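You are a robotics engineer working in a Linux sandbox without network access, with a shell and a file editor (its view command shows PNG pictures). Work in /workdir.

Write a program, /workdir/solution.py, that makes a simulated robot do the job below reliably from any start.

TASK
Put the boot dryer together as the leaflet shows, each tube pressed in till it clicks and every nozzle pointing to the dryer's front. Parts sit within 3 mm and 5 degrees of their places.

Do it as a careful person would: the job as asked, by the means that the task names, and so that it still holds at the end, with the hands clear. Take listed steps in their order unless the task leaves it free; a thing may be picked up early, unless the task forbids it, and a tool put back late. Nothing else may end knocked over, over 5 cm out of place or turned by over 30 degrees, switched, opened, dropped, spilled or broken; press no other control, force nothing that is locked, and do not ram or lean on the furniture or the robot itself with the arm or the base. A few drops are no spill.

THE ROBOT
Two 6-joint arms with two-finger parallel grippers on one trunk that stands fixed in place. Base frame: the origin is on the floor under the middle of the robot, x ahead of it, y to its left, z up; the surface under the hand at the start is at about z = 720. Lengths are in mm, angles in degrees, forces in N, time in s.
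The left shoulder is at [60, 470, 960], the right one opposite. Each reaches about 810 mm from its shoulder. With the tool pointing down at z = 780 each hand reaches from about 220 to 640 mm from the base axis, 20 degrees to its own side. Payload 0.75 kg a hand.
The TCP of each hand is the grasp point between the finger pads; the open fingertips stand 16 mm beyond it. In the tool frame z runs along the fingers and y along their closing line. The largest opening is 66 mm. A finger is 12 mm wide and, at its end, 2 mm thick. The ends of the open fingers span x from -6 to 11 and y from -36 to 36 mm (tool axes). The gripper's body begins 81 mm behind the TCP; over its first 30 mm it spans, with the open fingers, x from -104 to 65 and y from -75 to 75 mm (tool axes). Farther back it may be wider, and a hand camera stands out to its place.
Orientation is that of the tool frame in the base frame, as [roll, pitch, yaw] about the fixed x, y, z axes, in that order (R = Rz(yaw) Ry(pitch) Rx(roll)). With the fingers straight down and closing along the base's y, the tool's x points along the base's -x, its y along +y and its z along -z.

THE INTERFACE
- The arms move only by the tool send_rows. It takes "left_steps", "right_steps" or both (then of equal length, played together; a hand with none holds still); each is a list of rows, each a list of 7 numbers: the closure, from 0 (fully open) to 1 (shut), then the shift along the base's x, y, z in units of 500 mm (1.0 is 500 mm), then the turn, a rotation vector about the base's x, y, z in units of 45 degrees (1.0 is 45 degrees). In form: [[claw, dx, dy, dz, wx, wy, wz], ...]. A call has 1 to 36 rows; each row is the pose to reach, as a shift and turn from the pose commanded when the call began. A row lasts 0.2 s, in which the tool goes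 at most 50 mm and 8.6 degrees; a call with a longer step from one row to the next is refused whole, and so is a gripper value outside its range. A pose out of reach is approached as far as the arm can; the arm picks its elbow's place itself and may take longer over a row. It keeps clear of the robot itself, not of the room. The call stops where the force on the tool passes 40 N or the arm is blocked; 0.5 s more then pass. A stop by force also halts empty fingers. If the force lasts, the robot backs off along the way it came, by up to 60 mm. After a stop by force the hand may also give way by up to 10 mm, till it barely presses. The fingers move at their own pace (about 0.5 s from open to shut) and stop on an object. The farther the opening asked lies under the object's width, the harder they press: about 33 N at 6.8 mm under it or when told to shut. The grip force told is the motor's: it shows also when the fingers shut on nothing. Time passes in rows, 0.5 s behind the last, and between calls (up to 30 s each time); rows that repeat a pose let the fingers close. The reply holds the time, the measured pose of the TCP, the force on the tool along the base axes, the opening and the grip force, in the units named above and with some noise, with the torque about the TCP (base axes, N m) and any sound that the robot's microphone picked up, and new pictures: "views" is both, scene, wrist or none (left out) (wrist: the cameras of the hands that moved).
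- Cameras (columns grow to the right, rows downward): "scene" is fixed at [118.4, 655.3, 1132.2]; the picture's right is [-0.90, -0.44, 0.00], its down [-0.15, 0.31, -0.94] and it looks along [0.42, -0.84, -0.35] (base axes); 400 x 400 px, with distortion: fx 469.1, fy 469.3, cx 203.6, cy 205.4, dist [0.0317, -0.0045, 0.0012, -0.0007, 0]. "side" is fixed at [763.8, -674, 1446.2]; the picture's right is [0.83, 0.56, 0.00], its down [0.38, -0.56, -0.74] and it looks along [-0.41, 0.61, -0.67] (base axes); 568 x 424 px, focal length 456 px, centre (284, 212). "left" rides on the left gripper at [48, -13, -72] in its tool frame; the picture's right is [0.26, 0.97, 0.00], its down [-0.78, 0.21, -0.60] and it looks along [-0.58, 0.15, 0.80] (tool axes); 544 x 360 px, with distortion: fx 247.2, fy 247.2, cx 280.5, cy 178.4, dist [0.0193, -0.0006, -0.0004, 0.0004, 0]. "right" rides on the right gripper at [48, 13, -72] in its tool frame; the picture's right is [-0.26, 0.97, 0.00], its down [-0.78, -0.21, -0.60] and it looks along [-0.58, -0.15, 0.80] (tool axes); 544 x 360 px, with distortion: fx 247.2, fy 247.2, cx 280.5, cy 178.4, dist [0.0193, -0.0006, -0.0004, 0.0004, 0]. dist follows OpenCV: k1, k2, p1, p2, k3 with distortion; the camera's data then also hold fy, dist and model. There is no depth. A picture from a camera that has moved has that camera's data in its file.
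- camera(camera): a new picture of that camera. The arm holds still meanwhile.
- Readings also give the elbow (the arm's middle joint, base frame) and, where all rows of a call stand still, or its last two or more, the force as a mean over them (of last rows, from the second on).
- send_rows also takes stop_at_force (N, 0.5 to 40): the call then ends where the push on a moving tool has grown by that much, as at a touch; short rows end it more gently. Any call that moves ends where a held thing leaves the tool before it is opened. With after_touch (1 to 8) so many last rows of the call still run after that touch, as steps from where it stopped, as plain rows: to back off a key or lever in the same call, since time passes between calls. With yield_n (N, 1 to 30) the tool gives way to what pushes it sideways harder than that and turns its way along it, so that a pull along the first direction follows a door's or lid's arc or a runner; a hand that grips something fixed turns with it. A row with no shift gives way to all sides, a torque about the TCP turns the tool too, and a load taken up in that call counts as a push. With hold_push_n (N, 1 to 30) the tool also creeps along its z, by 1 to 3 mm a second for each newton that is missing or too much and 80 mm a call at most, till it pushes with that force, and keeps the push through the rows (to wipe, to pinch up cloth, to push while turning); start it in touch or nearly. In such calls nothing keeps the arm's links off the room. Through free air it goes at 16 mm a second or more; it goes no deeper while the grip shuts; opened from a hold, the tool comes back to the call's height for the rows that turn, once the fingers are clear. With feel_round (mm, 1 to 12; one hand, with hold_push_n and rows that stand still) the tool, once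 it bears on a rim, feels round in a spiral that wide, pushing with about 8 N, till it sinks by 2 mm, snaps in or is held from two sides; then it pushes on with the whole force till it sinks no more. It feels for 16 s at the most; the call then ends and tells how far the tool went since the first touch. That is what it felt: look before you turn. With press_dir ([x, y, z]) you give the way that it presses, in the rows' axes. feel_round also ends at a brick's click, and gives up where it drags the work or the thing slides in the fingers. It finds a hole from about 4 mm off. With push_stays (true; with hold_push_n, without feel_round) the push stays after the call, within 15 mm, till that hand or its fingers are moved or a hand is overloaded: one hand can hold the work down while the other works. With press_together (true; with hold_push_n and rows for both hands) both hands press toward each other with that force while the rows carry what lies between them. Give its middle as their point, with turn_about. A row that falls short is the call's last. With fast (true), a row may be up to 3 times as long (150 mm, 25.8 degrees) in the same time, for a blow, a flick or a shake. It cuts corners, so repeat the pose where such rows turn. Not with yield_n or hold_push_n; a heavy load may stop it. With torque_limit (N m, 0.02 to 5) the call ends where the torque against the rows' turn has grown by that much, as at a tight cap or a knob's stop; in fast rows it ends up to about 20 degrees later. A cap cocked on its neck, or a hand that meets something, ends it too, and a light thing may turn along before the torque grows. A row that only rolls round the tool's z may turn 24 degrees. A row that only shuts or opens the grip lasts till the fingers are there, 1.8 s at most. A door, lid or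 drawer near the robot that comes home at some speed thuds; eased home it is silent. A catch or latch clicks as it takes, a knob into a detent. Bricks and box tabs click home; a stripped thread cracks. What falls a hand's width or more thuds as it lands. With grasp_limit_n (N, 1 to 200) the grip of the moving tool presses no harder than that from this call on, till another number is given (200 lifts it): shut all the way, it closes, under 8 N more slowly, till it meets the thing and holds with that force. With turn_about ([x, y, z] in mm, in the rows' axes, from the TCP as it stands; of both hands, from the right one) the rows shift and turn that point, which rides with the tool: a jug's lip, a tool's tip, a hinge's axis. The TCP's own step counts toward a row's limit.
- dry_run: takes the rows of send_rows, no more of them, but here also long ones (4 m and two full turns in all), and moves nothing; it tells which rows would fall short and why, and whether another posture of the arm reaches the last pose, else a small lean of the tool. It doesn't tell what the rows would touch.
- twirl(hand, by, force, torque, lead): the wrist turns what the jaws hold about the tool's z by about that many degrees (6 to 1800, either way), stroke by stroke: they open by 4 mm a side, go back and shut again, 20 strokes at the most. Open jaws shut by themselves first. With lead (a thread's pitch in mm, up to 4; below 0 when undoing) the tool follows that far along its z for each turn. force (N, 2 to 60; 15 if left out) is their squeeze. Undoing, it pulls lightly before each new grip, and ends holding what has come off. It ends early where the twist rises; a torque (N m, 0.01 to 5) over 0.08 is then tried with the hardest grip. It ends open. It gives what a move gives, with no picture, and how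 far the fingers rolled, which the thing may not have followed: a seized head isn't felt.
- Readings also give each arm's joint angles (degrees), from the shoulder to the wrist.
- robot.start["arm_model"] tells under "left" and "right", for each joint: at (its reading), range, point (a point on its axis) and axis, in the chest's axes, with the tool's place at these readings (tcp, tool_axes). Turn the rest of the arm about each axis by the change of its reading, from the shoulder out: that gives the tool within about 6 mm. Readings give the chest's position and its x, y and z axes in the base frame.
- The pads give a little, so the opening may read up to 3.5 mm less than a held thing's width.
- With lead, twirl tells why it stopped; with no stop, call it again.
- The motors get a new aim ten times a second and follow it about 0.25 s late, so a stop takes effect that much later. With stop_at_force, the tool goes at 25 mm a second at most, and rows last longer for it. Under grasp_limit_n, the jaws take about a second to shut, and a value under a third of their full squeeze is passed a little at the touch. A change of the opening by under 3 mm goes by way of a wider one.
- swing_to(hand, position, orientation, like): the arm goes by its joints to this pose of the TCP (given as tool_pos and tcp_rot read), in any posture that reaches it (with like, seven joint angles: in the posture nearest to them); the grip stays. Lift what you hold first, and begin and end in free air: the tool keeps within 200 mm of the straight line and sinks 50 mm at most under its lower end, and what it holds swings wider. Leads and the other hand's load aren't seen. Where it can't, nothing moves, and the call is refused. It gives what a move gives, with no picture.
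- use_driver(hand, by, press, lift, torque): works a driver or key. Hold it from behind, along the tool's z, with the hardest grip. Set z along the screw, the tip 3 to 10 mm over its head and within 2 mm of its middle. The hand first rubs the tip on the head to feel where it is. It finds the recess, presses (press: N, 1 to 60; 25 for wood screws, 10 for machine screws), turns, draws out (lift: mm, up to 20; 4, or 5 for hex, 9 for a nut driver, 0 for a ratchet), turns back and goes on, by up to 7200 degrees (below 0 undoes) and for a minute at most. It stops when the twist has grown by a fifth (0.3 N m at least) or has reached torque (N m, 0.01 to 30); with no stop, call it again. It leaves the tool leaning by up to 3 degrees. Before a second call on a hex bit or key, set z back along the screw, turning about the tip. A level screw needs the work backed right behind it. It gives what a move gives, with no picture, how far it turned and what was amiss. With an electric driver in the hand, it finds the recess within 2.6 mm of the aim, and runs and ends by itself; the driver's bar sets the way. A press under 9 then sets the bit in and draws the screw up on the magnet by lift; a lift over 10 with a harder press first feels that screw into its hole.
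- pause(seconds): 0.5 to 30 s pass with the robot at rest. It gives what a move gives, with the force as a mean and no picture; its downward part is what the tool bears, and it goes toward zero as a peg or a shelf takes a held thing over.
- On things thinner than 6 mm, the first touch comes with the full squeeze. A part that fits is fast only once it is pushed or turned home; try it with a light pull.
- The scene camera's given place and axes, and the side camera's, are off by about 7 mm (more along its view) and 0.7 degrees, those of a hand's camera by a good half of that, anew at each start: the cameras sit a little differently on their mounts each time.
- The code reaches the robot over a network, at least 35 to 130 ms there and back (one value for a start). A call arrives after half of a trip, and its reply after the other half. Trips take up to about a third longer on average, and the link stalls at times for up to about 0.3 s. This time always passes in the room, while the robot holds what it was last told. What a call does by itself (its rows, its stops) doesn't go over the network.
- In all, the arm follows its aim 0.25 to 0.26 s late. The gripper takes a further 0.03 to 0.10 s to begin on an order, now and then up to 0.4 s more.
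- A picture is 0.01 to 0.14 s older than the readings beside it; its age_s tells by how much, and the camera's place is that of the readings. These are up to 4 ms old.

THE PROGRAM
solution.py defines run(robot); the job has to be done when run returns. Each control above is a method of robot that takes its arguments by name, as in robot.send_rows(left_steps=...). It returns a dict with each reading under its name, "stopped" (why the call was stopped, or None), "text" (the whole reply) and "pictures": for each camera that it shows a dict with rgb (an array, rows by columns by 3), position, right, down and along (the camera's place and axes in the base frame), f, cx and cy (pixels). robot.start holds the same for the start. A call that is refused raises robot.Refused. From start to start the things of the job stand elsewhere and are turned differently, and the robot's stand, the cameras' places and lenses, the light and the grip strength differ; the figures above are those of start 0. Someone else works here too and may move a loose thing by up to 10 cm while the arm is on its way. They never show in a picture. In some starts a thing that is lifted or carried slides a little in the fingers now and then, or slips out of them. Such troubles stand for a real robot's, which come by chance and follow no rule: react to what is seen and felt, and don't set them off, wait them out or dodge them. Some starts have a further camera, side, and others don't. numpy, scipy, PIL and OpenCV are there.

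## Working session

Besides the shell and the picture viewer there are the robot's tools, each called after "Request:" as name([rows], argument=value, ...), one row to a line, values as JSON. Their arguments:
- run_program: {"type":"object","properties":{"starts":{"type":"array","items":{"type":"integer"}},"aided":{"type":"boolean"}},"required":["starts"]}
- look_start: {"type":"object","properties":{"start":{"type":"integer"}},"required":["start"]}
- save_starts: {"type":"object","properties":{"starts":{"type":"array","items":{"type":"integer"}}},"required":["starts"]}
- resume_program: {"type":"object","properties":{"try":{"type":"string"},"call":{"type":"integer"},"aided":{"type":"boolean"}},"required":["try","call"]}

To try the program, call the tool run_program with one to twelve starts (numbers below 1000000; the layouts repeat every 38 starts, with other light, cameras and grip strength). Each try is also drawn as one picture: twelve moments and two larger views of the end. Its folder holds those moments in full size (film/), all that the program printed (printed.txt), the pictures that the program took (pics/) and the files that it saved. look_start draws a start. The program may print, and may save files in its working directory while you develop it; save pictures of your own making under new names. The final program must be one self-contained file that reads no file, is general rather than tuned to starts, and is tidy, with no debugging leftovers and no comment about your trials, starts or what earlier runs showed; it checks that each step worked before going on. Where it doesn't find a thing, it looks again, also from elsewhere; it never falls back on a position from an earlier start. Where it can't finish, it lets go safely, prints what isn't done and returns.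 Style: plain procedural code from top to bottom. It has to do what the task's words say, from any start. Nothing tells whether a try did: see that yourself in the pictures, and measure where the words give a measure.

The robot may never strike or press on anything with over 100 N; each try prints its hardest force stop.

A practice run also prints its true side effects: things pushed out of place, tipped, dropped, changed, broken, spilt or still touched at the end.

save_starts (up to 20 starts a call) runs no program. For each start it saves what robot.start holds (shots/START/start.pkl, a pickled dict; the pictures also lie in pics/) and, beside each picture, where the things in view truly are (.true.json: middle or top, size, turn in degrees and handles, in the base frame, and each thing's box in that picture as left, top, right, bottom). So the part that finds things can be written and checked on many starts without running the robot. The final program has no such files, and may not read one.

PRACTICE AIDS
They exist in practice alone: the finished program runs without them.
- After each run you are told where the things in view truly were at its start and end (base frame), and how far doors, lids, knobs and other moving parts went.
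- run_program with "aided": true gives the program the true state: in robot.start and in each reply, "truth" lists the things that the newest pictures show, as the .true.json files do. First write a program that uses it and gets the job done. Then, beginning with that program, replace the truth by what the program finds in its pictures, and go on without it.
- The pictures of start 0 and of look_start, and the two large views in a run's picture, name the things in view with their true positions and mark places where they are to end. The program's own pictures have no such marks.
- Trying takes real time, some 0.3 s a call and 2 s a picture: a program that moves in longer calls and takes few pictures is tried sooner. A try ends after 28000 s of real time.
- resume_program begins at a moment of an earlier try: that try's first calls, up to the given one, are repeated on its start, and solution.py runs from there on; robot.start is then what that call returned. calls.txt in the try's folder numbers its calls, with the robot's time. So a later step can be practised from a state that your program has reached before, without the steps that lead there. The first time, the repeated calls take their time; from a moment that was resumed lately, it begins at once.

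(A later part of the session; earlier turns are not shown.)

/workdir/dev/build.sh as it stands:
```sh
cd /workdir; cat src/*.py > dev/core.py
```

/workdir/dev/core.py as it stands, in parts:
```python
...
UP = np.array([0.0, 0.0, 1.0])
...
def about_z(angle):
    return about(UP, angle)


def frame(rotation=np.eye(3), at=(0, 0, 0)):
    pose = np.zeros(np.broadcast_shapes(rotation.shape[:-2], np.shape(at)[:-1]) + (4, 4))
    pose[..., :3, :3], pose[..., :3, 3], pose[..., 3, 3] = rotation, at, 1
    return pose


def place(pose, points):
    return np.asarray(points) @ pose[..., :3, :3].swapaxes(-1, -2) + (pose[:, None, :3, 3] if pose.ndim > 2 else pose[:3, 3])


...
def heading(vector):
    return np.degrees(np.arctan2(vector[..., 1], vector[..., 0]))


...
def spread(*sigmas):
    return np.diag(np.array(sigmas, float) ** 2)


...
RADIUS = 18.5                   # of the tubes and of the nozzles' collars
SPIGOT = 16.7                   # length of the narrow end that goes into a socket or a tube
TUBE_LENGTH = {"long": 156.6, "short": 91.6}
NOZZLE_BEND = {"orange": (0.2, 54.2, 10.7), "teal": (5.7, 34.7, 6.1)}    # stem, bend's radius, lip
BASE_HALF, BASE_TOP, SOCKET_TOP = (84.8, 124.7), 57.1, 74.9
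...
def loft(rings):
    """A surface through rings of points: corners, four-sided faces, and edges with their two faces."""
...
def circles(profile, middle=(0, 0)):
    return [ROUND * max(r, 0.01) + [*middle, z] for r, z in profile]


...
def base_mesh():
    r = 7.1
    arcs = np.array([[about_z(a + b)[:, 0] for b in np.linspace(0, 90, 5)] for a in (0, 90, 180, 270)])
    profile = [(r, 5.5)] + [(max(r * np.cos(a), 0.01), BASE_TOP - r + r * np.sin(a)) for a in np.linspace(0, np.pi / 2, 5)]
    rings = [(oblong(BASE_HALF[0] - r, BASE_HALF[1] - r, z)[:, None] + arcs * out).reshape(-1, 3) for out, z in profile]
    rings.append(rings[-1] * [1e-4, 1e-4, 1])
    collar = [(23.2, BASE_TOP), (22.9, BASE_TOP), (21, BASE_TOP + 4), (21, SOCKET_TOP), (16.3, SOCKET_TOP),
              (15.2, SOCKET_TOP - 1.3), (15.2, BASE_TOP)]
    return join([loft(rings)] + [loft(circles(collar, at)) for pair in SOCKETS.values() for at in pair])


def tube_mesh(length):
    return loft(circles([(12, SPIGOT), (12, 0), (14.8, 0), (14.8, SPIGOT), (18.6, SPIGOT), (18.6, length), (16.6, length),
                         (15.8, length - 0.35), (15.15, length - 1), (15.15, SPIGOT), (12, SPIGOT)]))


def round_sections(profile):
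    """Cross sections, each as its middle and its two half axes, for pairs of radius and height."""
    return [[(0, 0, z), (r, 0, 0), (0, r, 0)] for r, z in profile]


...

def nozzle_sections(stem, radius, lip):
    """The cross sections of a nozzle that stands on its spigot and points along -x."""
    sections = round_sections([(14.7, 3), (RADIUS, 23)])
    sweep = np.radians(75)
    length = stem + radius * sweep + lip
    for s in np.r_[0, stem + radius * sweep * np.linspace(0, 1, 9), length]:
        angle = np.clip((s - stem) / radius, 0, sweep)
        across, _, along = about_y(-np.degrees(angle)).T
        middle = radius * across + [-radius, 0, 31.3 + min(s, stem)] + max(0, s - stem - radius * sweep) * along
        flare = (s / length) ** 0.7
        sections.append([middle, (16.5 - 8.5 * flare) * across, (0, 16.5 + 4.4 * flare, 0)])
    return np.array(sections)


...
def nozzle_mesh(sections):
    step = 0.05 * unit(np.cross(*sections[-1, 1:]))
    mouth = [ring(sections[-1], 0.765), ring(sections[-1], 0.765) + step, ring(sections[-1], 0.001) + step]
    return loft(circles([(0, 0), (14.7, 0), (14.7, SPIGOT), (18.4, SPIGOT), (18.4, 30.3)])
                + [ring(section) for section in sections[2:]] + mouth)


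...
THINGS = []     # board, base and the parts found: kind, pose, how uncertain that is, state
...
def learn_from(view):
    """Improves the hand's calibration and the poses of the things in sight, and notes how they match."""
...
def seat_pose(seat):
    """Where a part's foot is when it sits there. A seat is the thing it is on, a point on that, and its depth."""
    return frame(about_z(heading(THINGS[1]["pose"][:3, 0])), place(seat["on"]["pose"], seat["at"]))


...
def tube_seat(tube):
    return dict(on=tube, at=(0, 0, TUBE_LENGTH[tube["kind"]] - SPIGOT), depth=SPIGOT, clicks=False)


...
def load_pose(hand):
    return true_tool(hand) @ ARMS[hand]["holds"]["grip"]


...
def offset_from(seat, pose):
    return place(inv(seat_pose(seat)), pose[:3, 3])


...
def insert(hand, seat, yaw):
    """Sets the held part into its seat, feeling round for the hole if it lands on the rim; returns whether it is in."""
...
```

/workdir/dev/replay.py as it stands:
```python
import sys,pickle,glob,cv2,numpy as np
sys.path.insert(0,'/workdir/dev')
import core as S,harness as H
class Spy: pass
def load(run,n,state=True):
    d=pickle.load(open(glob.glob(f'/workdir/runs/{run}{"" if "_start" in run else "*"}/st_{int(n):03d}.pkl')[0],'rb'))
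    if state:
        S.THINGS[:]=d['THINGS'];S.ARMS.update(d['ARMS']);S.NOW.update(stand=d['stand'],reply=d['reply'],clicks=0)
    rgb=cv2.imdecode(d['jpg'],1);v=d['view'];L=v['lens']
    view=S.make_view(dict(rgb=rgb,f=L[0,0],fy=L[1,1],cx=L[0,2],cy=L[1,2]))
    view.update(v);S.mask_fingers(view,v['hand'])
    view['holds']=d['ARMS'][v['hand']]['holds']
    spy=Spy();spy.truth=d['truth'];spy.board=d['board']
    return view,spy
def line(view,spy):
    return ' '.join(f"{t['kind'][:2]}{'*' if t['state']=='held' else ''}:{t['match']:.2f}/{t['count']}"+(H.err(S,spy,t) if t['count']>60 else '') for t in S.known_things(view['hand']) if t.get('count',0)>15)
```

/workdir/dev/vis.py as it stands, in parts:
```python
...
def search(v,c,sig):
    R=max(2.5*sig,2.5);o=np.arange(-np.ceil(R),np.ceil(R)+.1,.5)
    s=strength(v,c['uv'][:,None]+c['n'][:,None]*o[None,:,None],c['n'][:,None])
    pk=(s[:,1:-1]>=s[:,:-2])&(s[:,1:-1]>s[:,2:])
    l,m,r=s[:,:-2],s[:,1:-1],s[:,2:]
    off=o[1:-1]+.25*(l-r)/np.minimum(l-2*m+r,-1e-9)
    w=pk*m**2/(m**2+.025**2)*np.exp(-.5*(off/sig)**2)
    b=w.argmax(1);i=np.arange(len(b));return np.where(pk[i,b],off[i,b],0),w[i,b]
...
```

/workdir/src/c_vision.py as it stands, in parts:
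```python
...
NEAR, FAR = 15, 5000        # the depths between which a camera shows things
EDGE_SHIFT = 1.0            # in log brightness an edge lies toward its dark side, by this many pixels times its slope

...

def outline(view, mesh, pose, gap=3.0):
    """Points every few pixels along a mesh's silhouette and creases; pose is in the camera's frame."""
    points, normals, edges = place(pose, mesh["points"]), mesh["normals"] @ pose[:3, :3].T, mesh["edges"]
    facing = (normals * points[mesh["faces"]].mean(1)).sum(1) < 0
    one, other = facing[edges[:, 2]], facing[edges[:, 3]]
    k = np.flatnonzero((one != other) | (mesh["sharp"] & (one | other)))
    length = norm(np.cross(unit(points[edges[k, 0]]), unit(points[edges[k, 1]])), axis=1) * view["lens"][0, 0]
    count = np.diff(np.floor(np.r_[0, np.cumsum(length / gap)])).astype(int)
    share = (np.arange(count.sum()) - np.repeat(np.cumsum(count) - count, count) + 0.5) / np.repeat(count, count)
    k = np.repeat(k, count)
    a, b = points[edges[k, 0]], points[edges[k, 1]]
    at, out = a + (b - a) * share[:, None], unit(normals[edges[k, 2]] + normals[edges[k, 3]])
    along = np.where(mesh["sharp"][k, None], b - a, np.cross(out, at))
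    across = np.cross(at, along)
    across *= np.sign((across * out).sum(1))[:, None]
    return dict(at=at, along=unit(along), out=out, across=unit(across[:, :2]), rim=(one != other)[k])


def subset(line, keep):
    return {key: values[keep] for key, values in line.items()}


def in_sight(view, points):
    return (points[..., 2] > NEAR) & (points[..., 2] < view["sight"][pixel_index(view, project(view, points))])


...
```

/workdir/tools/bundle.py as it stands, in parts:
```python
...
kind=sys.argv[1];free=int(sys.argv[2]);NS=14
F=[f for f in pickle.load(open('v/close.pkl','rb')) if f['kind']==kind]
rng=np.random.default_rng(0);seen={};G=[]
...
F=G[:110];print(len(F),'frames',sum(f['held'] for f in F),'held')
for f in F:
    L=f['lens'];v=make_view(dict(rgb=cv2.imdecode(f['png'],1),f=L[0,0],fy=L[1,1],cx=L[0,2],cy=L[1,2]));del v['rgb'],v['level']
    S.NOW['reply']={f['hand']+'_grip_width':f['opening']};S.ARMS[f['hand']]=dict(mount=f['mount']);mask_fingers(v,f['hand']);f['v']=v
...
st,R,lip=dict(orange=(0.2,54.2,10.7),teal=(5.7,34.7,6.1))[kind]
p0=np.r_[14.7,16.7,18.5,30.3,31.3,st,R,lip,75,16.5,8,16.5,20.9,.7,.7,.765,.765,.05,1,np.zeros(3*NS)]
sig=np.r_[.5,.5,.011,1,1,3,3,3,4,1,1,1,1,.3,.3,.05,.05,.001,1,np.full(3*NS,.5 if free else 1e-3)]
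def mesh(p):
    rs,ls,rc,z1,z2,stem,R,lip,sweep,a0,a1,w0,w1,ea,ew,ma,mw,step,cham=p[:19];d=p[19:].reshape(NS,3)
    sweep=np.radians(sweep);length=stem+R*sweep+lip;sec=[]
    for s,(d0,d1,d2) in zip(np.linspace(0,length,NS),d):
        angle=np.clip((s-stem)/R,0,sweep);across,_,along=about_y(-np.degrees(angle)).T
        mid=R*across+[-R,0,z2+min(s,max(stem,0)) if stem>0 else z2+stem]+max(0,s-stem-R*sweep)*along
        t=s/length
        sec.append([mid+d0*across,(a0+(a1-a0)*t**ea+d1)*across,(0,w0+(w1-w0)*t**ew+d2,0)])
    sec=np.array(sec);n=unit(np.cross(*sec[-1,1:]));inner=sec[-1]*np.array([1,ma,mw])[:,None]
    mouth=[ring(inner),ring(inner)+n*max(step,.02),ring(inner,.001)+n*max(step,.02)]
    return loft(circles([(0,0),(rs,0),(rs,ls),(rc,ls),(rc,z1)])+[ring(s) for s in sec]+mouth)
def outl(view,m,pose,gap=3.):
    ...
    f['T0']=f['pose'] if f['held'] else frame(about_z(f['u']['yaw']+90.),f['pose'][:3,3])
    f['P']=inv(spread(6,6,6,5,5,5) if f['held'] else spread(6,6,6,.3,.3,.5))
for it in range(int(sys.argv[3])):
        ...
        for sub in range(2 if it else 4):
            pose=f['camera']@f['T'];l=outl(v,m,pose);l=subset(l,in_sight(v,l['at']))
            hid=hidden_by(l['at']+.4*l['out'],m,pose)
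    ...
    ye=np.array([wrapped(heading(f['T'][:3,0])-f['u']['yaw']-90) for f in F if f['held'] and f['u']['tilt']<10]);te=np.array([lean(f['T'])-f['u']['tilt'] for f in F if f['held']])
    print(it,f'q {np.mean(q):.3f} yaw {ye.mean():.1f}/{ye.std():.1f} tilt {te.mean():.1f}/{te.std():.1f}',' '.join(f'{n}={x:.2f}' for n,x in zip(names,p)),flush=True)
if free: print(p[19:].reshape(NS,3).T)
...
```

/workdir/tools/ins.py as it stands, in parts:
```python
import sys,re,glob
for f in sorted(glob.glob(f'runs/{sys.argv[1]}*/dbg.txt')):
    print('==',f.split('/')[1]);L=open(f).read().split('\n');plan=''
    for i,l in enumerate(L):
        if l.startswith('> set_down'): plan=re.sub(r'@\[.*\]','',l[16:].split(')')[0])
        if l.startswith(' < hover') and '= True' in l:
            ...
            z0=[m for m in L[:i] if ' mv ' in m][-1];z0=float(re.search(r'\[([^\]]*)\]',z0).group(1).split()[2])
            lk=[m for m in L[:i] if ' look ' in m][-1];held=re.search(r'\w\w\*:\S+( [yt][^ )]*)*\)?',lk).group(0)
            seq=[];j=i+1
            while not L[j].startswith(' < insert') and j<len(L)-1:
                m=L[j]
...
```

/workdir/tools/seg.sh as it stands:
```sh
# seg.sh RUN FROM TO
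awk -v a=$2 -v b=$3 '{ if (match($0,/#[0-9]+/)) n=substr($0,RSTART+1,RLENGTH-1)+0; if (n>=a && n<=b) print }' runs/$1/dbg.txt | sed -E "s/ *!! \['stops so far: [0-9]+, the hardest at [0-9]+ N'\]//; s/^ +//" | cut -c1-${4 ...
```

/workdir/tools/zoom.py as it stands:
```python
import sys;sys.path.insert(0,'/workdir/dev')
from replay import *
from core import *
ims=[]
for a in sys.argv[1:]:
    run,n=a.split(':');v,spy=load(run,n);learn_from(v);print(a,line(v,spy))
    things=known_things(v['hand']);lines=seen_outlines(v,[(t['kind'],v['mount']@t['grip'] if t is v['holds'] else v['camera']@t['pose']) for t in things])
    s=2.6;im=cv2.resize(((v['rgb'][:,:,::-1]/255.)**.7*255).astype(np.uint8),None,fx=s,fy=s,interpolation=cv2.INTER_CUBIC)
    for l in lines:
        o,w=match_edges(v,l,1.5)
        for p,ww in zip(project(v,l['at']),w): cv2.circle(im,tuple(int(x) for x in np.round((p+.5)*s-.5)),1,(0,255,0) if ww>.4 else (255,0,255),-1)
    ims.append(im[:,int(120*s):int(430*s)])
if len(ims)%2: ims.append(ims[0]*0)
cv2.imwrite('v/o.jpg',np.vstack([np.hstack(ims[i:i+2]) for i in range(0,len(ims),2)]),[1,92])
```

```bash
cd /workdir; sed -i 's/^EDGE_SHIFT = 1.0/EDGE_SHIFT = 1.4/' src/c_vision.py; sh dev/build.sh; python - <<'E'
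s=open('/workdir/tools/bundle.py').read()
s=s.replace(",.05,.05,.001,1,np.full",",.05,.05,.001,.011,np.full").replace(".05,1,np.zeros",".05,1.4,np.zeros")
open('/workdir/tools/bundle.py','w').write(s)
a=s.index("F=[f for f");b=s.index("for f in F:\n    L=")
t=s[:a]+'''F=[]
for f in pickle.load(open('v/close.pkl','rb')):
    if not f['held']: continue
    c=[(norm(place(p,[TUBE_LENGTH[k]*UP])[0]),i) for i,(k,p) in enumerate(f['others']) if k in TUBE_LENGTH]
    d,i=min(c)
    if d>150: continue
    k,p=f['others'][i];f['others']=f['others'][:i]+f['others'][i+1:]+[(f['kind'],f['camera']@f['pose'])]
    f['pose']=inv(f['camera'])@p@frame(at=(TUBE_LENGTH[k]-91.6)*UP);F.append(f)
F=F[::2];print(len(F))
'''+s[b:]
a=t.index("names=");b=t.index("def outl")
t=t[:a]+'''names='ro r1 r2 d2 r3 d3'.split()
p0=np.r_[18.5,16.6,15.8,.35,15.15,1,np.zeros(12),1.4];sig=np.r_[.011,.5,.5,.3,.5,.5,np.full(12,1e-3),.5]
def mesh(p):
    ro,r1,r2,d2,r3,d3=p[:6];L=91.6
    return loft(circles([(12,16.7),(12,0),(14.8,0),(14.8,16.7),(ro,16.7),(ro,L),(r1,L),(r2,L-d2),(r3,L-d3),(r3,16.7),(12,16.7)]))
'''+t[b:]
t=t.replace("l=subset(l,in_sight(v,l['at']))","l=subset(l,in_sight(v,l['at'])&(place(inv(pose),l['at'])[:,2]>25))")
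t=t.replace("inv(spread(6,6,6,5,5,5) if","inv(spread(3,3,3,1,1,1) if")
t=t.replace("zip(names,p))","zip(names,p)),p[18]")
open('/workdir/tools/bundle_tube.py','w').write(t)
E
rm v/shape_*; export OMP_NUM_THREADS=1; (python tools/bundle.py orange 0 12 > v/bo.txt 2>&1;  python tools/bundle_tube.py tube 0 8 > v/bt.txt 2>&1) & python tools/bundle.py teal 0 12 | tail -3; wait; tail -3 v/bo.txt; cat v/bt.txt
```

```text
10 q 0.850 yaw -0.4/1.0 tilt 0.0/0.5 rs=14.77 ls=16.32 rc=18.50 z1=30.35 z2=30.31 stem=5.82 R=35.90 lip=5.37 sweep=75.50 a0=16.69 a1=8.21 w0=16.46 w1=21.17 ea=0.82 ew=0.65 ma=0.80 mw=0.80 step=0.05 c=1.42
11 q 0.850 yaw -0.3/0.9 tilt 0.0/0.6 rs=14.78 ls=16.33 rc=18.50 z1=30.36 z2=30.31 stem=5.86 R=35.87 lip=5.39 sweep=75.49 a0=16.88 a1=8.21 w0=16.45 w1=21.17 ea=0.79 ew=0.65 ma=0.80 mw=0.80 step=0.05 c=1.42
box [-34.16 -21.06 0.00] [18.50 21.06 80.18] [52.66 42.11 80.18]
10 q 0.851 yaw -0.4/0.8 tilt -0.1/0.8 rs=14.85 ls=16.77 rc=18.50 z1=30.74 z2=30.80 stem=1.13 R=54.64 lip=10.47 sweep=74.92 a0=18.21 a1=8.30 w0=17.54 w1=21.21 ea=0.51 ew=0.89 ma=0.78 mw=0.80 step=0.05 c=1.39
11 q 0.852 yaw -0.3/0.8 tilt -0.0/0.8 rs=14.85 ls=16.77 rc=18.50 z1=30.75 z2=30.77 stem=1.18 R=54.61 lip=10.48 sweep=74.93 a0=18.49 a1=8.30 w0=17.64 w1=21.21 ea=0.49 ew=0.94 ma=0.78 mw=0.80 step=0.05 c=1.39
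box [-52.69 -21.10 0.00] [18.50 21.10 95.42] [71.18 42.20 95.42]
/workdir/tools/bundle_tube.py:56: RuntimeWarning: Mean of empty slice.
  C=(A.T*w2)@B;Ki=inv(K);Hh+=(B.T*w2)@B-C.T@Ki@C;g+=(B.T*w2)@off-C.T@Ki@b;keep.append((Ki,b,C));q.append(w.mean())
numpy/_core/_methods.py:144: RuntimeWarning: invalid value encountered in scalar divide
  ret = ret.dtype.type(ret / rcount)
44
0 q nan yaw 0.9/28.1 tilt -1.1/1.1 ro=18.50 r1=16.77 r2=15.97 d2=0.43 r3=15.41 d3=1.08 1.8057135551421946
1 q nan yaw 0.8/28.2 tilt -1.1/1.1 ro=18.50 r1=16.83 r2=16.00 d2=0.42 r3=15.43 d3=1.09 1.9389783215524177
2 q nan yaw 0.9/28.1 tilt -1.2/1.1 ro=18.50 r1=16.59 r2=15.97 d2=0.38 r3=15.38 d3=1.12 1.7806148620030444
3 q nan yaw 0.9/28.2 tilt -1.2/1.1 ro=18.50 r1=16.57 r2=15.97 d2=0.40 r3=15.37 d3=1.11 1.7181884969069654
4 q nan yaw 0.9/28.2 tilt -1.2/1.1 ro=18.50 r1=16.56 r2=15.97 d2=0.41 r3=15.37 d3=1.12 1.688293568344976
5 q nan yaw 0.9/28.2 tilt -1.2/1.1 ro=18.50 r1=16.56 r2=15.97 d2=0.41 r3=15.37 d3=1.13 1.6743223206134905
6 q nan yaw 0.9/28.2 tilt -1.2/1.1 ro=18.50 r1=16.57 r2=15.97 d2=0.41 r3=15.37 d3=1.14 1.664696013754762
7 q nan yaw 0.9/28.2 tilt -1.2/1.1 ro=18.50 r1=16.57 r2=15.97 d2=0.41 r3=15.37 d3=1.14 1.6490482837493032
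box [-18.50 -18.40 0.00] [18.50 18.40 91.60] [37.00 36.80 91.60]
```

```bash
cd /workdir; python - <<'E'
s=open('/workdir/tools/bundle.py').read()
import re
s=re.sub(r"p0=np.r_.*","p0=np.r_[14.8,16.6,18.5,30.55,30.9,st,R,lip,75.25,16.6,8.25,16.6,21.15,.75,.68,.795,.795,.05,1.4,np.zeros(3*NS)]",s)
s=re.sub(r"sig=np.r_.*","sig=np.r_[[.001]*5,3,3,3,[.001]*5,.3,.3,.001,.001,.001,.011,np.full(3*NS,.001)]",s)
open('/workdir/tools/bundle.py','w').write(s)
E
rm v/shape_*; export OMP_NUM_THREADS=1; (python tools/bundle.py orange 0 7 > v/bo.txt 2>&1) & python tools/bundle.py teal 0 7 | tail -2; wait; tail -2 v/bo.txt
```

```text
6 q 0.847 yaw -0.8/1.2 tilt -0.1/0.6 rs=14.80 ls=16.60 rc=18.50 z1=30.55 z2=30.90 stem=5.44 R=35.96 lip=5.52 sweep=75.25 a0=16.60 a1=8.25 w0=16.60 w1=21.15 ea=0.83 ew=0.67 ma=0.80 mw=0.80 step=0.05 c=1.41
box [-34.25 -21.03 0.00] [18.50 21.03 80.51] [52.75 42.07 80.51]
6 q 0.845 yaw -0.5/1.0 tilt 0.1/0.9 rs=14.80 ls=16.60 rc=18.50 z1=30.55 z2=30.90 stem=0.58 R=55.06 lip=9.99 sweep=75.25 a0=16.60 a1=8.25 w0=16.60 w1=21.15 ea=0.69 ew=0.59 ma=0.80 mw=0.80 step=0.05 c=1.42
box [-52.80 -21.03 0.00] [18.50 21.03 95.24] [71.30 42.07 95.24]
```

```bash
cd /workdir; python - <<'E'
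s=open('/workdir/tools/bundle.py').read()
import re
s=re.sub(r"p0=np.r_.*","p0=np.r_[14.8,17,18.5,31,31.2,st,R,lip,75.25,16.6,8.25,16.6,21.15,.75,.68,.795,.795,.8,1.4,np.zeros(3*NS)]",s)
s=re.sub(r"sig=np.r_.*","sig=np.r_[.1,.3,.001,.3,.001,3,3,3,[.001]*5,.3,.3,.001,.001,.3,.011,np.full(3*NS,.001)]",s)
s=s.replace("(0,0),(rs,0),(rs,ls)","(0,0),(rs-step,0),(rs,step),(rs,ls)").replace("n*max(step,.02)","n*.05")
open('/workdir/tools/bundle.py','w').write(s)
E
rm v/shape_*; export OMP_NUM_THREADS=1; (python tools/bundle.py orange 0 8 > v/bo.txt 2>&1) & python tools/bundle.py teal 0 8 | tail -2; wait; tail -2 v/bo.txt
```

```text
7 q 0.846 yaw -0.6/1.1 tilt -0.1/0.5 rs=14.77 ls=17.11 rc=18.50 z1=31.15 z2=31.20 stem=5.70 R=35.96 lip=5.55 sweep=75.25 a0=16.60 a1=8.25 w0=16.60 w1=21.15 ea=0.84 ew=0.67 ma=0.80 mw=0.80 step=0.74 c=1.41
box [-34.27 -21.03 0.00] [18.50 21.03 81.07] [52.77 42.07 81.07]
7 q 0.840 yaw -0.6/1.2 tilt -0.1/1.3 rs=14.85 ls=17.10 rc=18.50 z1=31.09 z2=31.20 stem=0.77 R=55.09 lip=9.93 sweep=75.25 a0=16.60 a1=8.25 w0=16.60 w1=21.15 ea=0.68 ew=0.59 ma=0.80 mw=0.80 step=0.22 c=1.42
box [-52.77 -21.03 0.00] [18.50 21.03 95.76] [71.27 42.07 95.76]
```

```bash
cd /workdir; python - <<'E'
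p='src/a_geometry.py';s=open(p).read()
s=s.replace('SPIGOT = 16.7 ','SPIGOT = 17.0 ').replace('{"long": 156.6, "short": 91.6}','{"long": 157.0, "short": 92.0}')
s=s.replace('''NOZZLE_BEND = {"orange": (0.2, 54.2, 10.7), "teal": (5.7, 34.7, 6.1)}    # stem, bend's radius, lip''','''NOZZLE_BEND = {"orange": (0.8, 54.9, 10.0, 0.68, 0.59),     # stem, bend's radius, lip, how it flattens and widens
               "teal": (5.7, 35.9, 5.6, 0.84, 0.67)}''')
s=s.replace('''(21, SOCKET_TOP), (16.3, SOCKET_TOP),
              (15.2, SOCKET_TOP - 1.3), (15.2, BASE_TOP)]''','''(21, SOCKET_TOP), (16.4, SOCKET_TOP),
              (15.3, SOCKET_TOP - 1.2), (15.3, BASE_TOP)]''')
s=s.replace('''    return loft(circles([(12, SPIGOT), (12, 0), (14.8, 0), (14.8, SPIGOT), (18.6, SPIGOT), (18.6, length), (16.6, length),
                         (15.8, length - 0.35), (15.15, length - 1), (15.15, SPIGOT), (12, SPIGOT)]))''','''    return loft(circles([(12, SPIGOT), (12, 0), *FOOT, (RADIUS, length), (16.6, length), (16, length - 0.4),
                         (15.35, length - 1.1), (15.35, SPIGOT), (12, SPIGOT)]))''')
s=s.replace('''TUBE_LENGTH = {''','''FOOT = [(14, 0), (14.8, 0.8), (14.8, SPIGOT), (RADIUS, SPIGOT)]     # that end's radii and heights
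TUBE_LENGTH = {''',1)
s=s.replace('def nozzle_sections(stem, radius, lip):','def nozzle_sections(stem, radius, lip, flatten, widen):').replace('round_sections([(14.7, 3), (RADIUS, 23)])','round_sections([(14.8, 3), (RADIUS, 23)])').replace('np.radians(75)','np.radians(75.25)').replace('31.3 + min','31.2 + min')
s=s.replace('''        flare = (s / length) ** 0.7
        sections.append([middle, (16.5 - 8.5 * flare) * across, (0, 16.5 + 4.4 * flare, 0)])''','''        sections.append([middle, (16.6 - 8.35 * (s / length) ** flatten) * across, (0, 16.6 + 4.55 * (s / length) ** widen, 0)])''')
s=s.replace('0.765','0.795').replace('''circles([(0, 0), (14.7, 0), (14.7, SPIGOT), (18.4, SPIGOT), (18.4, 30.3)])
                + [ring''','''circles([(0, 0), *FOOT, (RADIUS, 31)]) + [ring''')
open(p,'w').write(s)
E
sh dev/build.sh; cat > tools/seated.py <<'E'
import sys;sys.path.insert(0,'/workdir/dev')
from replay import *
from core import *
import re
for run in sorted(glob.glob(f'runs/{sys.argv[1]}*'))[int(sys.argv[2])::2]:
    r=run.split('/')[1];L=open(run+'/dbg.txt').read().split('\n')
    for i,l in enumerate(L):
        if l.startswith('> set_down'): plan=re.sub(r'@\[.*\]','',l[16:].split(')')[0])
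        if l.startswith(' < insert') and '= True' in l and 'look' in L[i-1] and re.search(r'(or|te)\*',L[i-1]):
            n=int(re.search(r'#(\d+)',L[i-1]).group(1));v,spy=load(r,n);part=v['holds']
            tubes=[t for t in THINGS if t['state']=='fast'];p=load_pose(v['hand'])
            tube=min(tubes,key=lambda t:norm(offset_from(tube_seat(t),p)))
            if norm(offset_from(tube_seat(tube),p))>15: continue
            for k in range(2):
                part['doubt']=part['doubt']+spread(2,2,2,3,3,4);tube['doubt']=spread(2,2,2,.3,.3,1);learn_from(v)
            o=offset_from(tube_seat(tube),v['tool']@part['grip']);cam=inv(v['camera'])[:3,3];a=heading(seat_pose(tube_seat(tube))[:3,3]-cam)
            print(r[9:],n,plan,about_z(-a)@o,f"{tube['match']:.2f}/{tube['count']} {part['match']:.2f}/{part['count']}",H.err(S,spy,part),'was',re.search(r'\w\w\*:\S+( [yt][^ )]*)*\)?',L[i-1]).group(0))
E
python tools/seated.py 013 0 > v/a.txt & python tools/seated.py 013 1 > v/b.txt; wait; cat v/a.txt v/b.txt | sort -k5,5 -k7,7 -k8,8
```

```text
36 214 4.1 right orange h30 t0 rel-170 [-1.8 0.3 2.9] 0.94/85 0.84/158 (-1,-0,2 y-0.0 t3/0) was or*:0.85/113(-1,-1,2 y-0.7 t2/0)
0 168 4.0 right orange h38 t20 rel0 [0.1 -0.4 -0.8] 0.87/85 0.78/663 (1,-2,-1 y-0.5) was or*:0.70/310(1,-1,-0 y-0.7)
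14 180 10.5 right orange h38 t20 rel0 [-0.1 0.2 0.0] 0.92/95 0.76/398 (1,0,-1 y-0.3) was or*:0.62/280(1,1,-2 y-4.5 t2/0)
16 208 3.9 right orange h38 t20 rel0 [-0.4 0.0 0.1] 0.89/85 0.66/620 (-0,-1,-1 y0.7 t1/1) was or*:0.79/272(-1,-0,-0 y-0.2 t1/1)
17 165 5.9 right orange h38 t20 rel0 [0.9 0.2 -0.7] 0.60/132 0.29/373 (2,0,-1 y0.9 t1/1) was or*:0.35/305(2,0,-2 y0.9 t1/1)
7 335 9.3 right orange h38 t20 rel0 [0.0 0.2 -0.7] 0.86/101 0.70/530 (1,-1,-2 y-0.6 t1/0) was or*:0.67/324(0,-1,-1 y-1.5)
9 202 4.6 right orange h38 t20 rel0 [0.7 -0.8 -1.6] 0.84/98 0.62/513 (1,-1,-1 y-0.0 t2/1) was or*:0.62/298(1,-1,-2 y-4.1 t1/1)
36 126 6.2 right orange h38 t30 rel0 [0.2 0.9 -0.9] 0.87/81 0.52/260 (0,-0,-1 y-8.0 t2/2) was or*:0.57/193(1,-0,-1 y-6.0 t2/2)
16 128 2.8 right orange h38 t40 rel0 [-0.6 0.7 1.7] 0.61/103 0.38/153 (-3,1,1 y0.4 t1/1) was or*:0.71/111(-2,0,1 y0.5 t1/1)
9 345 0.4 right orange h31 t50 rel100 [-13.1 0.6 -4.5] 0.70/46 0.48/303 (-3,0,-3 y0.6 t2/12) was or*:0.55/251(-3,0,-3 y4.7 t3/12)
36 167 0.4 left orange h30 t60 rel-100 [0.8 0.4 1.5] 0.74/105 0.76/180 (-0,-1,0 y1.7 t1/0) was or*:0.65/171(-0,1,-0 y-3.0 t2/0)
7 456 6.1 right orange h34 t60 rel-170 [-2.8 0.1 -0.4] 0.72/63 0.77/185 (-0,-3,-1 y0.2 t2/1) was or*:0.62/194(-1,-4,-1 y0.6 t3/1)
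1 208 1.3 right orange h36 t60 rel0 [-0.9 0.4 0.1] 0.89/66 0.82/179 (-0,-0,-1 y-0.1 t1/1) was or*:0.79/161(-2,0,-1 y0.2 t0/1)
23 208 1.1 right orange h36 t60 rel0 [0.8 0.0 0.7] 0.80/87 0.82/188 (-1,-0,0 y-0.1 t0/2) was or*:0.75/168(-3,-0,0 y0.1 t0/2)
29 204 1.1 right orange h36 t60 rel0 [-0.7 0.3 -0.1] 0.83/65 0.82/202 (-1,-0,-0 y0.8 t1/1) was or*:0.81/177(-3,-0,-0 y1.5 t1/1)
4 244 1.3 right orange h36 t60 rel0 [0.2 0.2 0.2] 0.90/68 0.84/195 (-1,-1,-1 y1.1) was or*:0.83/174(-3,0,-1 y1.1)
23 129 2.3 right orange h32 t60 rel10 [-0.8 0.4 -0.4] 0.85/74 0.86/191 (-0,0,-0 y0.1 t2/0) was or*:0.80/166(-2,0,-0 y0.5)
9 125 5.8 right orange h32 t60 rel30 [0.3 0.3 0.1] 0.84/75 0.91/163 (-1,-1,-1 y-2.0 t0/1) was or*:0.88/141(-2,-2,-1 y-1.3 t1/1)
14 139 3.8 right orange h32 t60 rel40 [-1.1 -0.4 2.3] 0.83/106 0.89/184 (-1,-1,-0 y-1.8 t1/3) was or*:0.78/176(-3,-1,-0 y-2.0 t1/3)
1 127 4.7 right orange h32 t60 rel50 [-1.8 -0.2 1.5] 0.82/101 0.84/183 (-1,-1,0 y-1.5 t2/3) was or*:0.79/153(-2,-2,-0 y-2.2 t1/3)
17 124 6.1 right orange h32 t60 rel50 [0.1 -0.1 1.1] 0.74/100 0.84/179 (0,-0,-0 y-2.5 t1/2) was or*:0.69/172(-1,-1,-0 y-3.1 t1/2)
18 132 6.6 right orange h30 t60 rel50 [-1.2 0.1 0.4] 0.88/70 0.86/171 (-2,-1,-1 y-4.7 t1/1) was or*:0.77/153(-2,-1,-1 y-1.2 t1/1)
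29 119 3.7 right orange h32 t60 rel50 [-0.3 -0.4 0.1] 0.74/68 0.87/185 (-2,-0,-1 y-1.8 t0/1) was or*:0.76/168(-2,-1,-1 y-1.8 t1/1)
0 128 2.7 right orange h34 t60 rel60 [-0.8 -0.8 0.3] 0.80/65 0.81/164 (-0,-3,-1 y-1.4) was or*:0.70/187(-0,-3,-1 y-1.2)
14 258 0.4 left orange h29 t70 rel0 [-0.9 -0.5 -0.8] 0.83/73 0.89/168 (-0,-1,-0 y-0.4 t4/3) was or*:0.84/138(-2,-1,-0 y-0.8 t2/3)
14 297 0.4 left orange h29 t70 rel0 [-1.2 -0.3 -0.5] 0.89/74 0.89/164 (1,-1,-1 y0.1 t2/0) was or*:0.86/174(-0,-1,-2 y-0.2)
16 165 0.4 right orange h29 t70 rel0 [-1.9 -0.3 -0.8] 0.87/70 0.85/169 (-2,-1,-0 y0.2 t2/0) was or*:0.85/169(-3,-1,-1 y0.6 t1/0)
4 281 0.4 right orange h29 t70 rel0 [-0.6 0.0 -0.2] 0.91/70 0.88/181 (-0,1,-1 y0.0 t1/0) was or*:0.87/175(-2,1,-1 y0.2)
9 161 0.4 left orange h29 t70 rel0 [-1.1 -0.1 -0.3] 0.91/76 0.93/152 (0,-2,-1 y0.6) was or*:0.80/193(-1,-2,-1 y0.4)
17 205 0.4 right orange h29 t70 rel20 [-0.7 0.3 0.1] 0.89/70 0.89/140 (-2,1,-1 y-2.5 t1/1) was or*:0.88/133(-3,0,-1 y-2.4 t1/1)
7 419 0.4 right orange h29 t70 rel20 [0.1 -0.1 -0.2] 0.89/79 0.93/103 (-1,-1,-1 y-0.8 t1/0) was or*:0.84/125(-2,-1,-1 y-1.3)
18 172 0.4 left orange h29 t70 rel30 [-1.4 -0.3 -0.6] 0.85/78 0.93/146 (-1,-1,-1 y-1.2 t1/0) was or*:0.91/159(-2,-2,-2 y-1.4)
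4 165 4.0 right orange h34 t70 rel30 [-2.1 -0.4 -0.1] 0.82/91 0.76/208 (-1,1,1 y-0.8 t4/1) was or*:0.80/185(-3,0,0 y-1.6 t1/1)
14 221 0.5 right orange h28 t80 rel20 [-0.2 -0.1 -0.2] 0.83/81 0.91/111 (0,0,-0 y-0.9 t1/0) was or*:0.82/130(-1,0,-1 y-1.8)
0 280 1.3 right teal h35 t40 rel0 [0.6 -0.0 0.1] 0.92/90 0.81/346 (1,-2,-0 y-1.5 t1/2) was te*:0.68/318(-0,-1,0 y-3.9 t1/2)
0 361 1.6 right teal h38 t40 rel0 [-0.6 -0.2 -0.1] 0.90/88 0.81/337 (0,-1,-1 y-1.4 t1/1) was te*:0.70/316(-1,-1,-0 y-2.7 t1/1)
1 384 1.6 right teal h38 t40 rel0 [-0.2 -0.1 -0.3] 0.83/89 0.80/332 (-0,-1,-1 y-1.6 t1/1) was te*:0.69/313(-2,-0,-0 y-3.0 t1/1)
14 410 6.7 right teal h38 t40 rel0 [-0.0 -0.3 0.4] 0.87/97 0.70/377 (1,-0,-1 y-3.5 t2/2) was te*:0.62/333(-1,-0,0 y-2.9 t0/2)
14 493 1.5 right teal h38 t40 rel0 [-0.2 -0.3 -0.7] 0.88/99 0.70/380 (0,-1,-1 y-4.6 t2/1) was te*:0.68/334(-1,-0,-0 y-2.5 t0/1)
16 323 1.4 right teal h38 t40 rel0 [0.5 0.0 0.2] 0.91/88 0.80/362 (-1,-0,-0 y-0.6 t1/2) was te*:0.69/343(-2,-0,0 y-3.2 t1/2)
16 363 2.2 right teal h35 t40 rel0 [-0.3 -0.0 -0.2] 0.90/89 0.81/375 (-1,-1,-1 y-0.4 t1/1) was te*:0.66/370(-2,-0,-1 y-2.2 t1/1)
16 402 0.9 right teal h35 t40 rel0 [-0.5 0.1 -0.2] 0.90/91 0.74/409 (-0,-1,-1 y-3.1 t1/1) was te*:0.62/391(-2,-1,-1 y-5.1 t2/1)
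23 328 1.1 right teal h35 t40 rel0 [0.1 -0.1 0.4] 0.87/94 0.68/351 (-0,-1,-0 y-4.9 t2/3) was te*:0.57/355(-1,-0,0 y-8.1 t2/3)
23 407 1.4 right teal h38 t40 rel0 [0.0 0.1 -0.5] 0.90/95 0.80/384 (-1,-1,-1 y-1.7 t1/1) was te*:0.66/364(-2,-1,-0 y-2.3 t1/1)
29 362 1.5 right teal h38 t40 rel0 [0.7 -0.4 -0.2] 0.89/84 0.73/428 (-0,-1,-1 y-3.9 t1/2) was te*:0.66/410(-2,-1,0 y-5.0 t0/2)
36 332 1.9 right teal h35 t40 rel0 [-0.0 0.1 -0.4] 0.90/90 0.75/387 (-0,-0,-1 y-3.0 t1/1) was te*:0.62/351(-2,-0,-0 y-5.5 t2/1)
36 489 1.5 right teal h35 t40 rel0 [-0.0 -0.4 -0.2] 0.83/85 0.69/441 (0,-1,-1 y-5.1 t1/1) was te*:0.62/414(-1,-1,-0 y-6.7 t2/1)
36 526 1.5 right teal h35 t40 rel0 [0.6 0.2 0.3] 0.87/95 0.76/332 (-0,1,-1 y-0.8 t2/2) was te*:0.54/343(-0,1,-1 y-6.0 t2/2)
36 564 1.6 right teal h35 t40 rel0 [0.5 -0.2 0.4] 0.85/89 0.73/411 (1,0,-0 y-3.1 t1/2) was te*:0.62/389(-1,-0,-0 y-5.7 t1/2)
36 599 1.6 right teal h35 t40 rel0 [0.4 -0.2 0.1] 0.89/85 0.81/420 (-0,-0,-1 y-0.5 t1/1) was te*:0.60/383(-2,-0,-0 y-4.6 t2/1)
4 438 1.5 right teal h38 t40 rel0 [0.2 0.1 -0.5] 0.88/81 0.82/399 (-1,-0,-1 y-0.6 t1/1) was te*:0.66/366(-3,0,-1 y-2.0 t1/1)
14 452 0.4 left teal h31 t50 rel0 [0.5 -0.3 1.6] 0.69/121 0.82/312 (1,1,-1 y0.2 t1/1) was te*:0.71/285(0,0,-1 y1.1 t0/1)
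0 320 0.4 left teal h30 t60 rel0 [0.1 -0.5 -0.0] 0.81/97 0.89/287 (1,-2,0 y0.6) was te*:0.80/283(1,-2,-0 y0.6)
4 398 1.9 right teal h34 t60 rel0 [0.1 0.3 -0.0] 0.84/80 0.84/425 (-1,1,-1 y-0.2 t1/1) was te*:0.81/408(-2,1,-1 y0.2 t1/1)
29 321 2.5 right teal h32 t60 rel10 [-0.3 -0.0 0.2] 0.80/80 0.84/418 (-0,-0,-1 y0.1) was te*:0.79/407(-1,-0,-1 y0.1 t1/0)
1 342 3.2 right teal h32 t60 rel20 [0.9 0.1 0.4] 0.87/93 0.90/295 (1,-0,1 y0.4 t1/1) was te*:0.81/284(-0,-0,0 y0.5 t2/1)
23 365 0.4 left teal h29 t70 rel-20 [0.3 -0.1 0.2] 0.85/99 0.87/276 (-1,-0,-1 y0.0) was te*:0.86/299(-1,0,-1 y0.3 t1/0)
36 372 0.4 left teal h29 t70 rel-30 [0.3 -0.1 0.1] 0.79/86 0.82/290 (-0,-1,-0 y-0.2) was te*:0.83/309(-1,-1,-1 y-0.3)
29 400 0.4 right teal h29 t70 rel10 [1.0 0.5 0.3] 0.88/85 0.86/377 (-0,-1,-1 y-0.2 t0/1) was te*:0.85/394(-1,-1,-1 y0.1 t1/1)
16 441 0.9 right teal h29 t70 rel80 [-2.0 -0.3 -0.3] 0.64/60 0.84/156 (-0,-2,-1 y-2.3 t0/1) was te*:0.81/169(-0,-2,-1 y-0.2 t0/1)
```

```bash
cd /workdir; python tools/zoom.py 013_start23:328 013_start14:493 013_start17:165 013_start16:128
```

```text
013_start23:328 bo:0.86/21 ba:0.63/127(-1,-1,1 y-0.4) lo:0.81/23 sh:0.79/110(-0,-0,-0) te*:0.62/374(0,-0,-0 y-6.9 t3/3) lo:0.85/49 sh:0.87/97(-1,-0,-0)
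013_start14:493 bo:0.88/165 ba:0.63/139(-0,0,0 y0.1) lo:0.05/34 sh:0.84/43 te:0.65/68(-0,0,0 y-0.1) lo:0.80/19 sh:0.82/99(1,-0,-0) te*:0.78/349(1,-0,-1 y-0.7 t1/1)
013_start17:165 ba:0.69/163(1,1,-0 y-0.0) lo:0.93/29 sh:0.31/26 lo:0.62/131(1,1,-1) or*:0.15/480(2,0,-1 y0.9 t1/1)
013_start16:128 ba:0.89/23 lo:0.87/79(-1,-0,-0) or*:0.62/128(-2,0,0 y0.4 t1/1) lo:0.80/73(-1,-0,-0)
```

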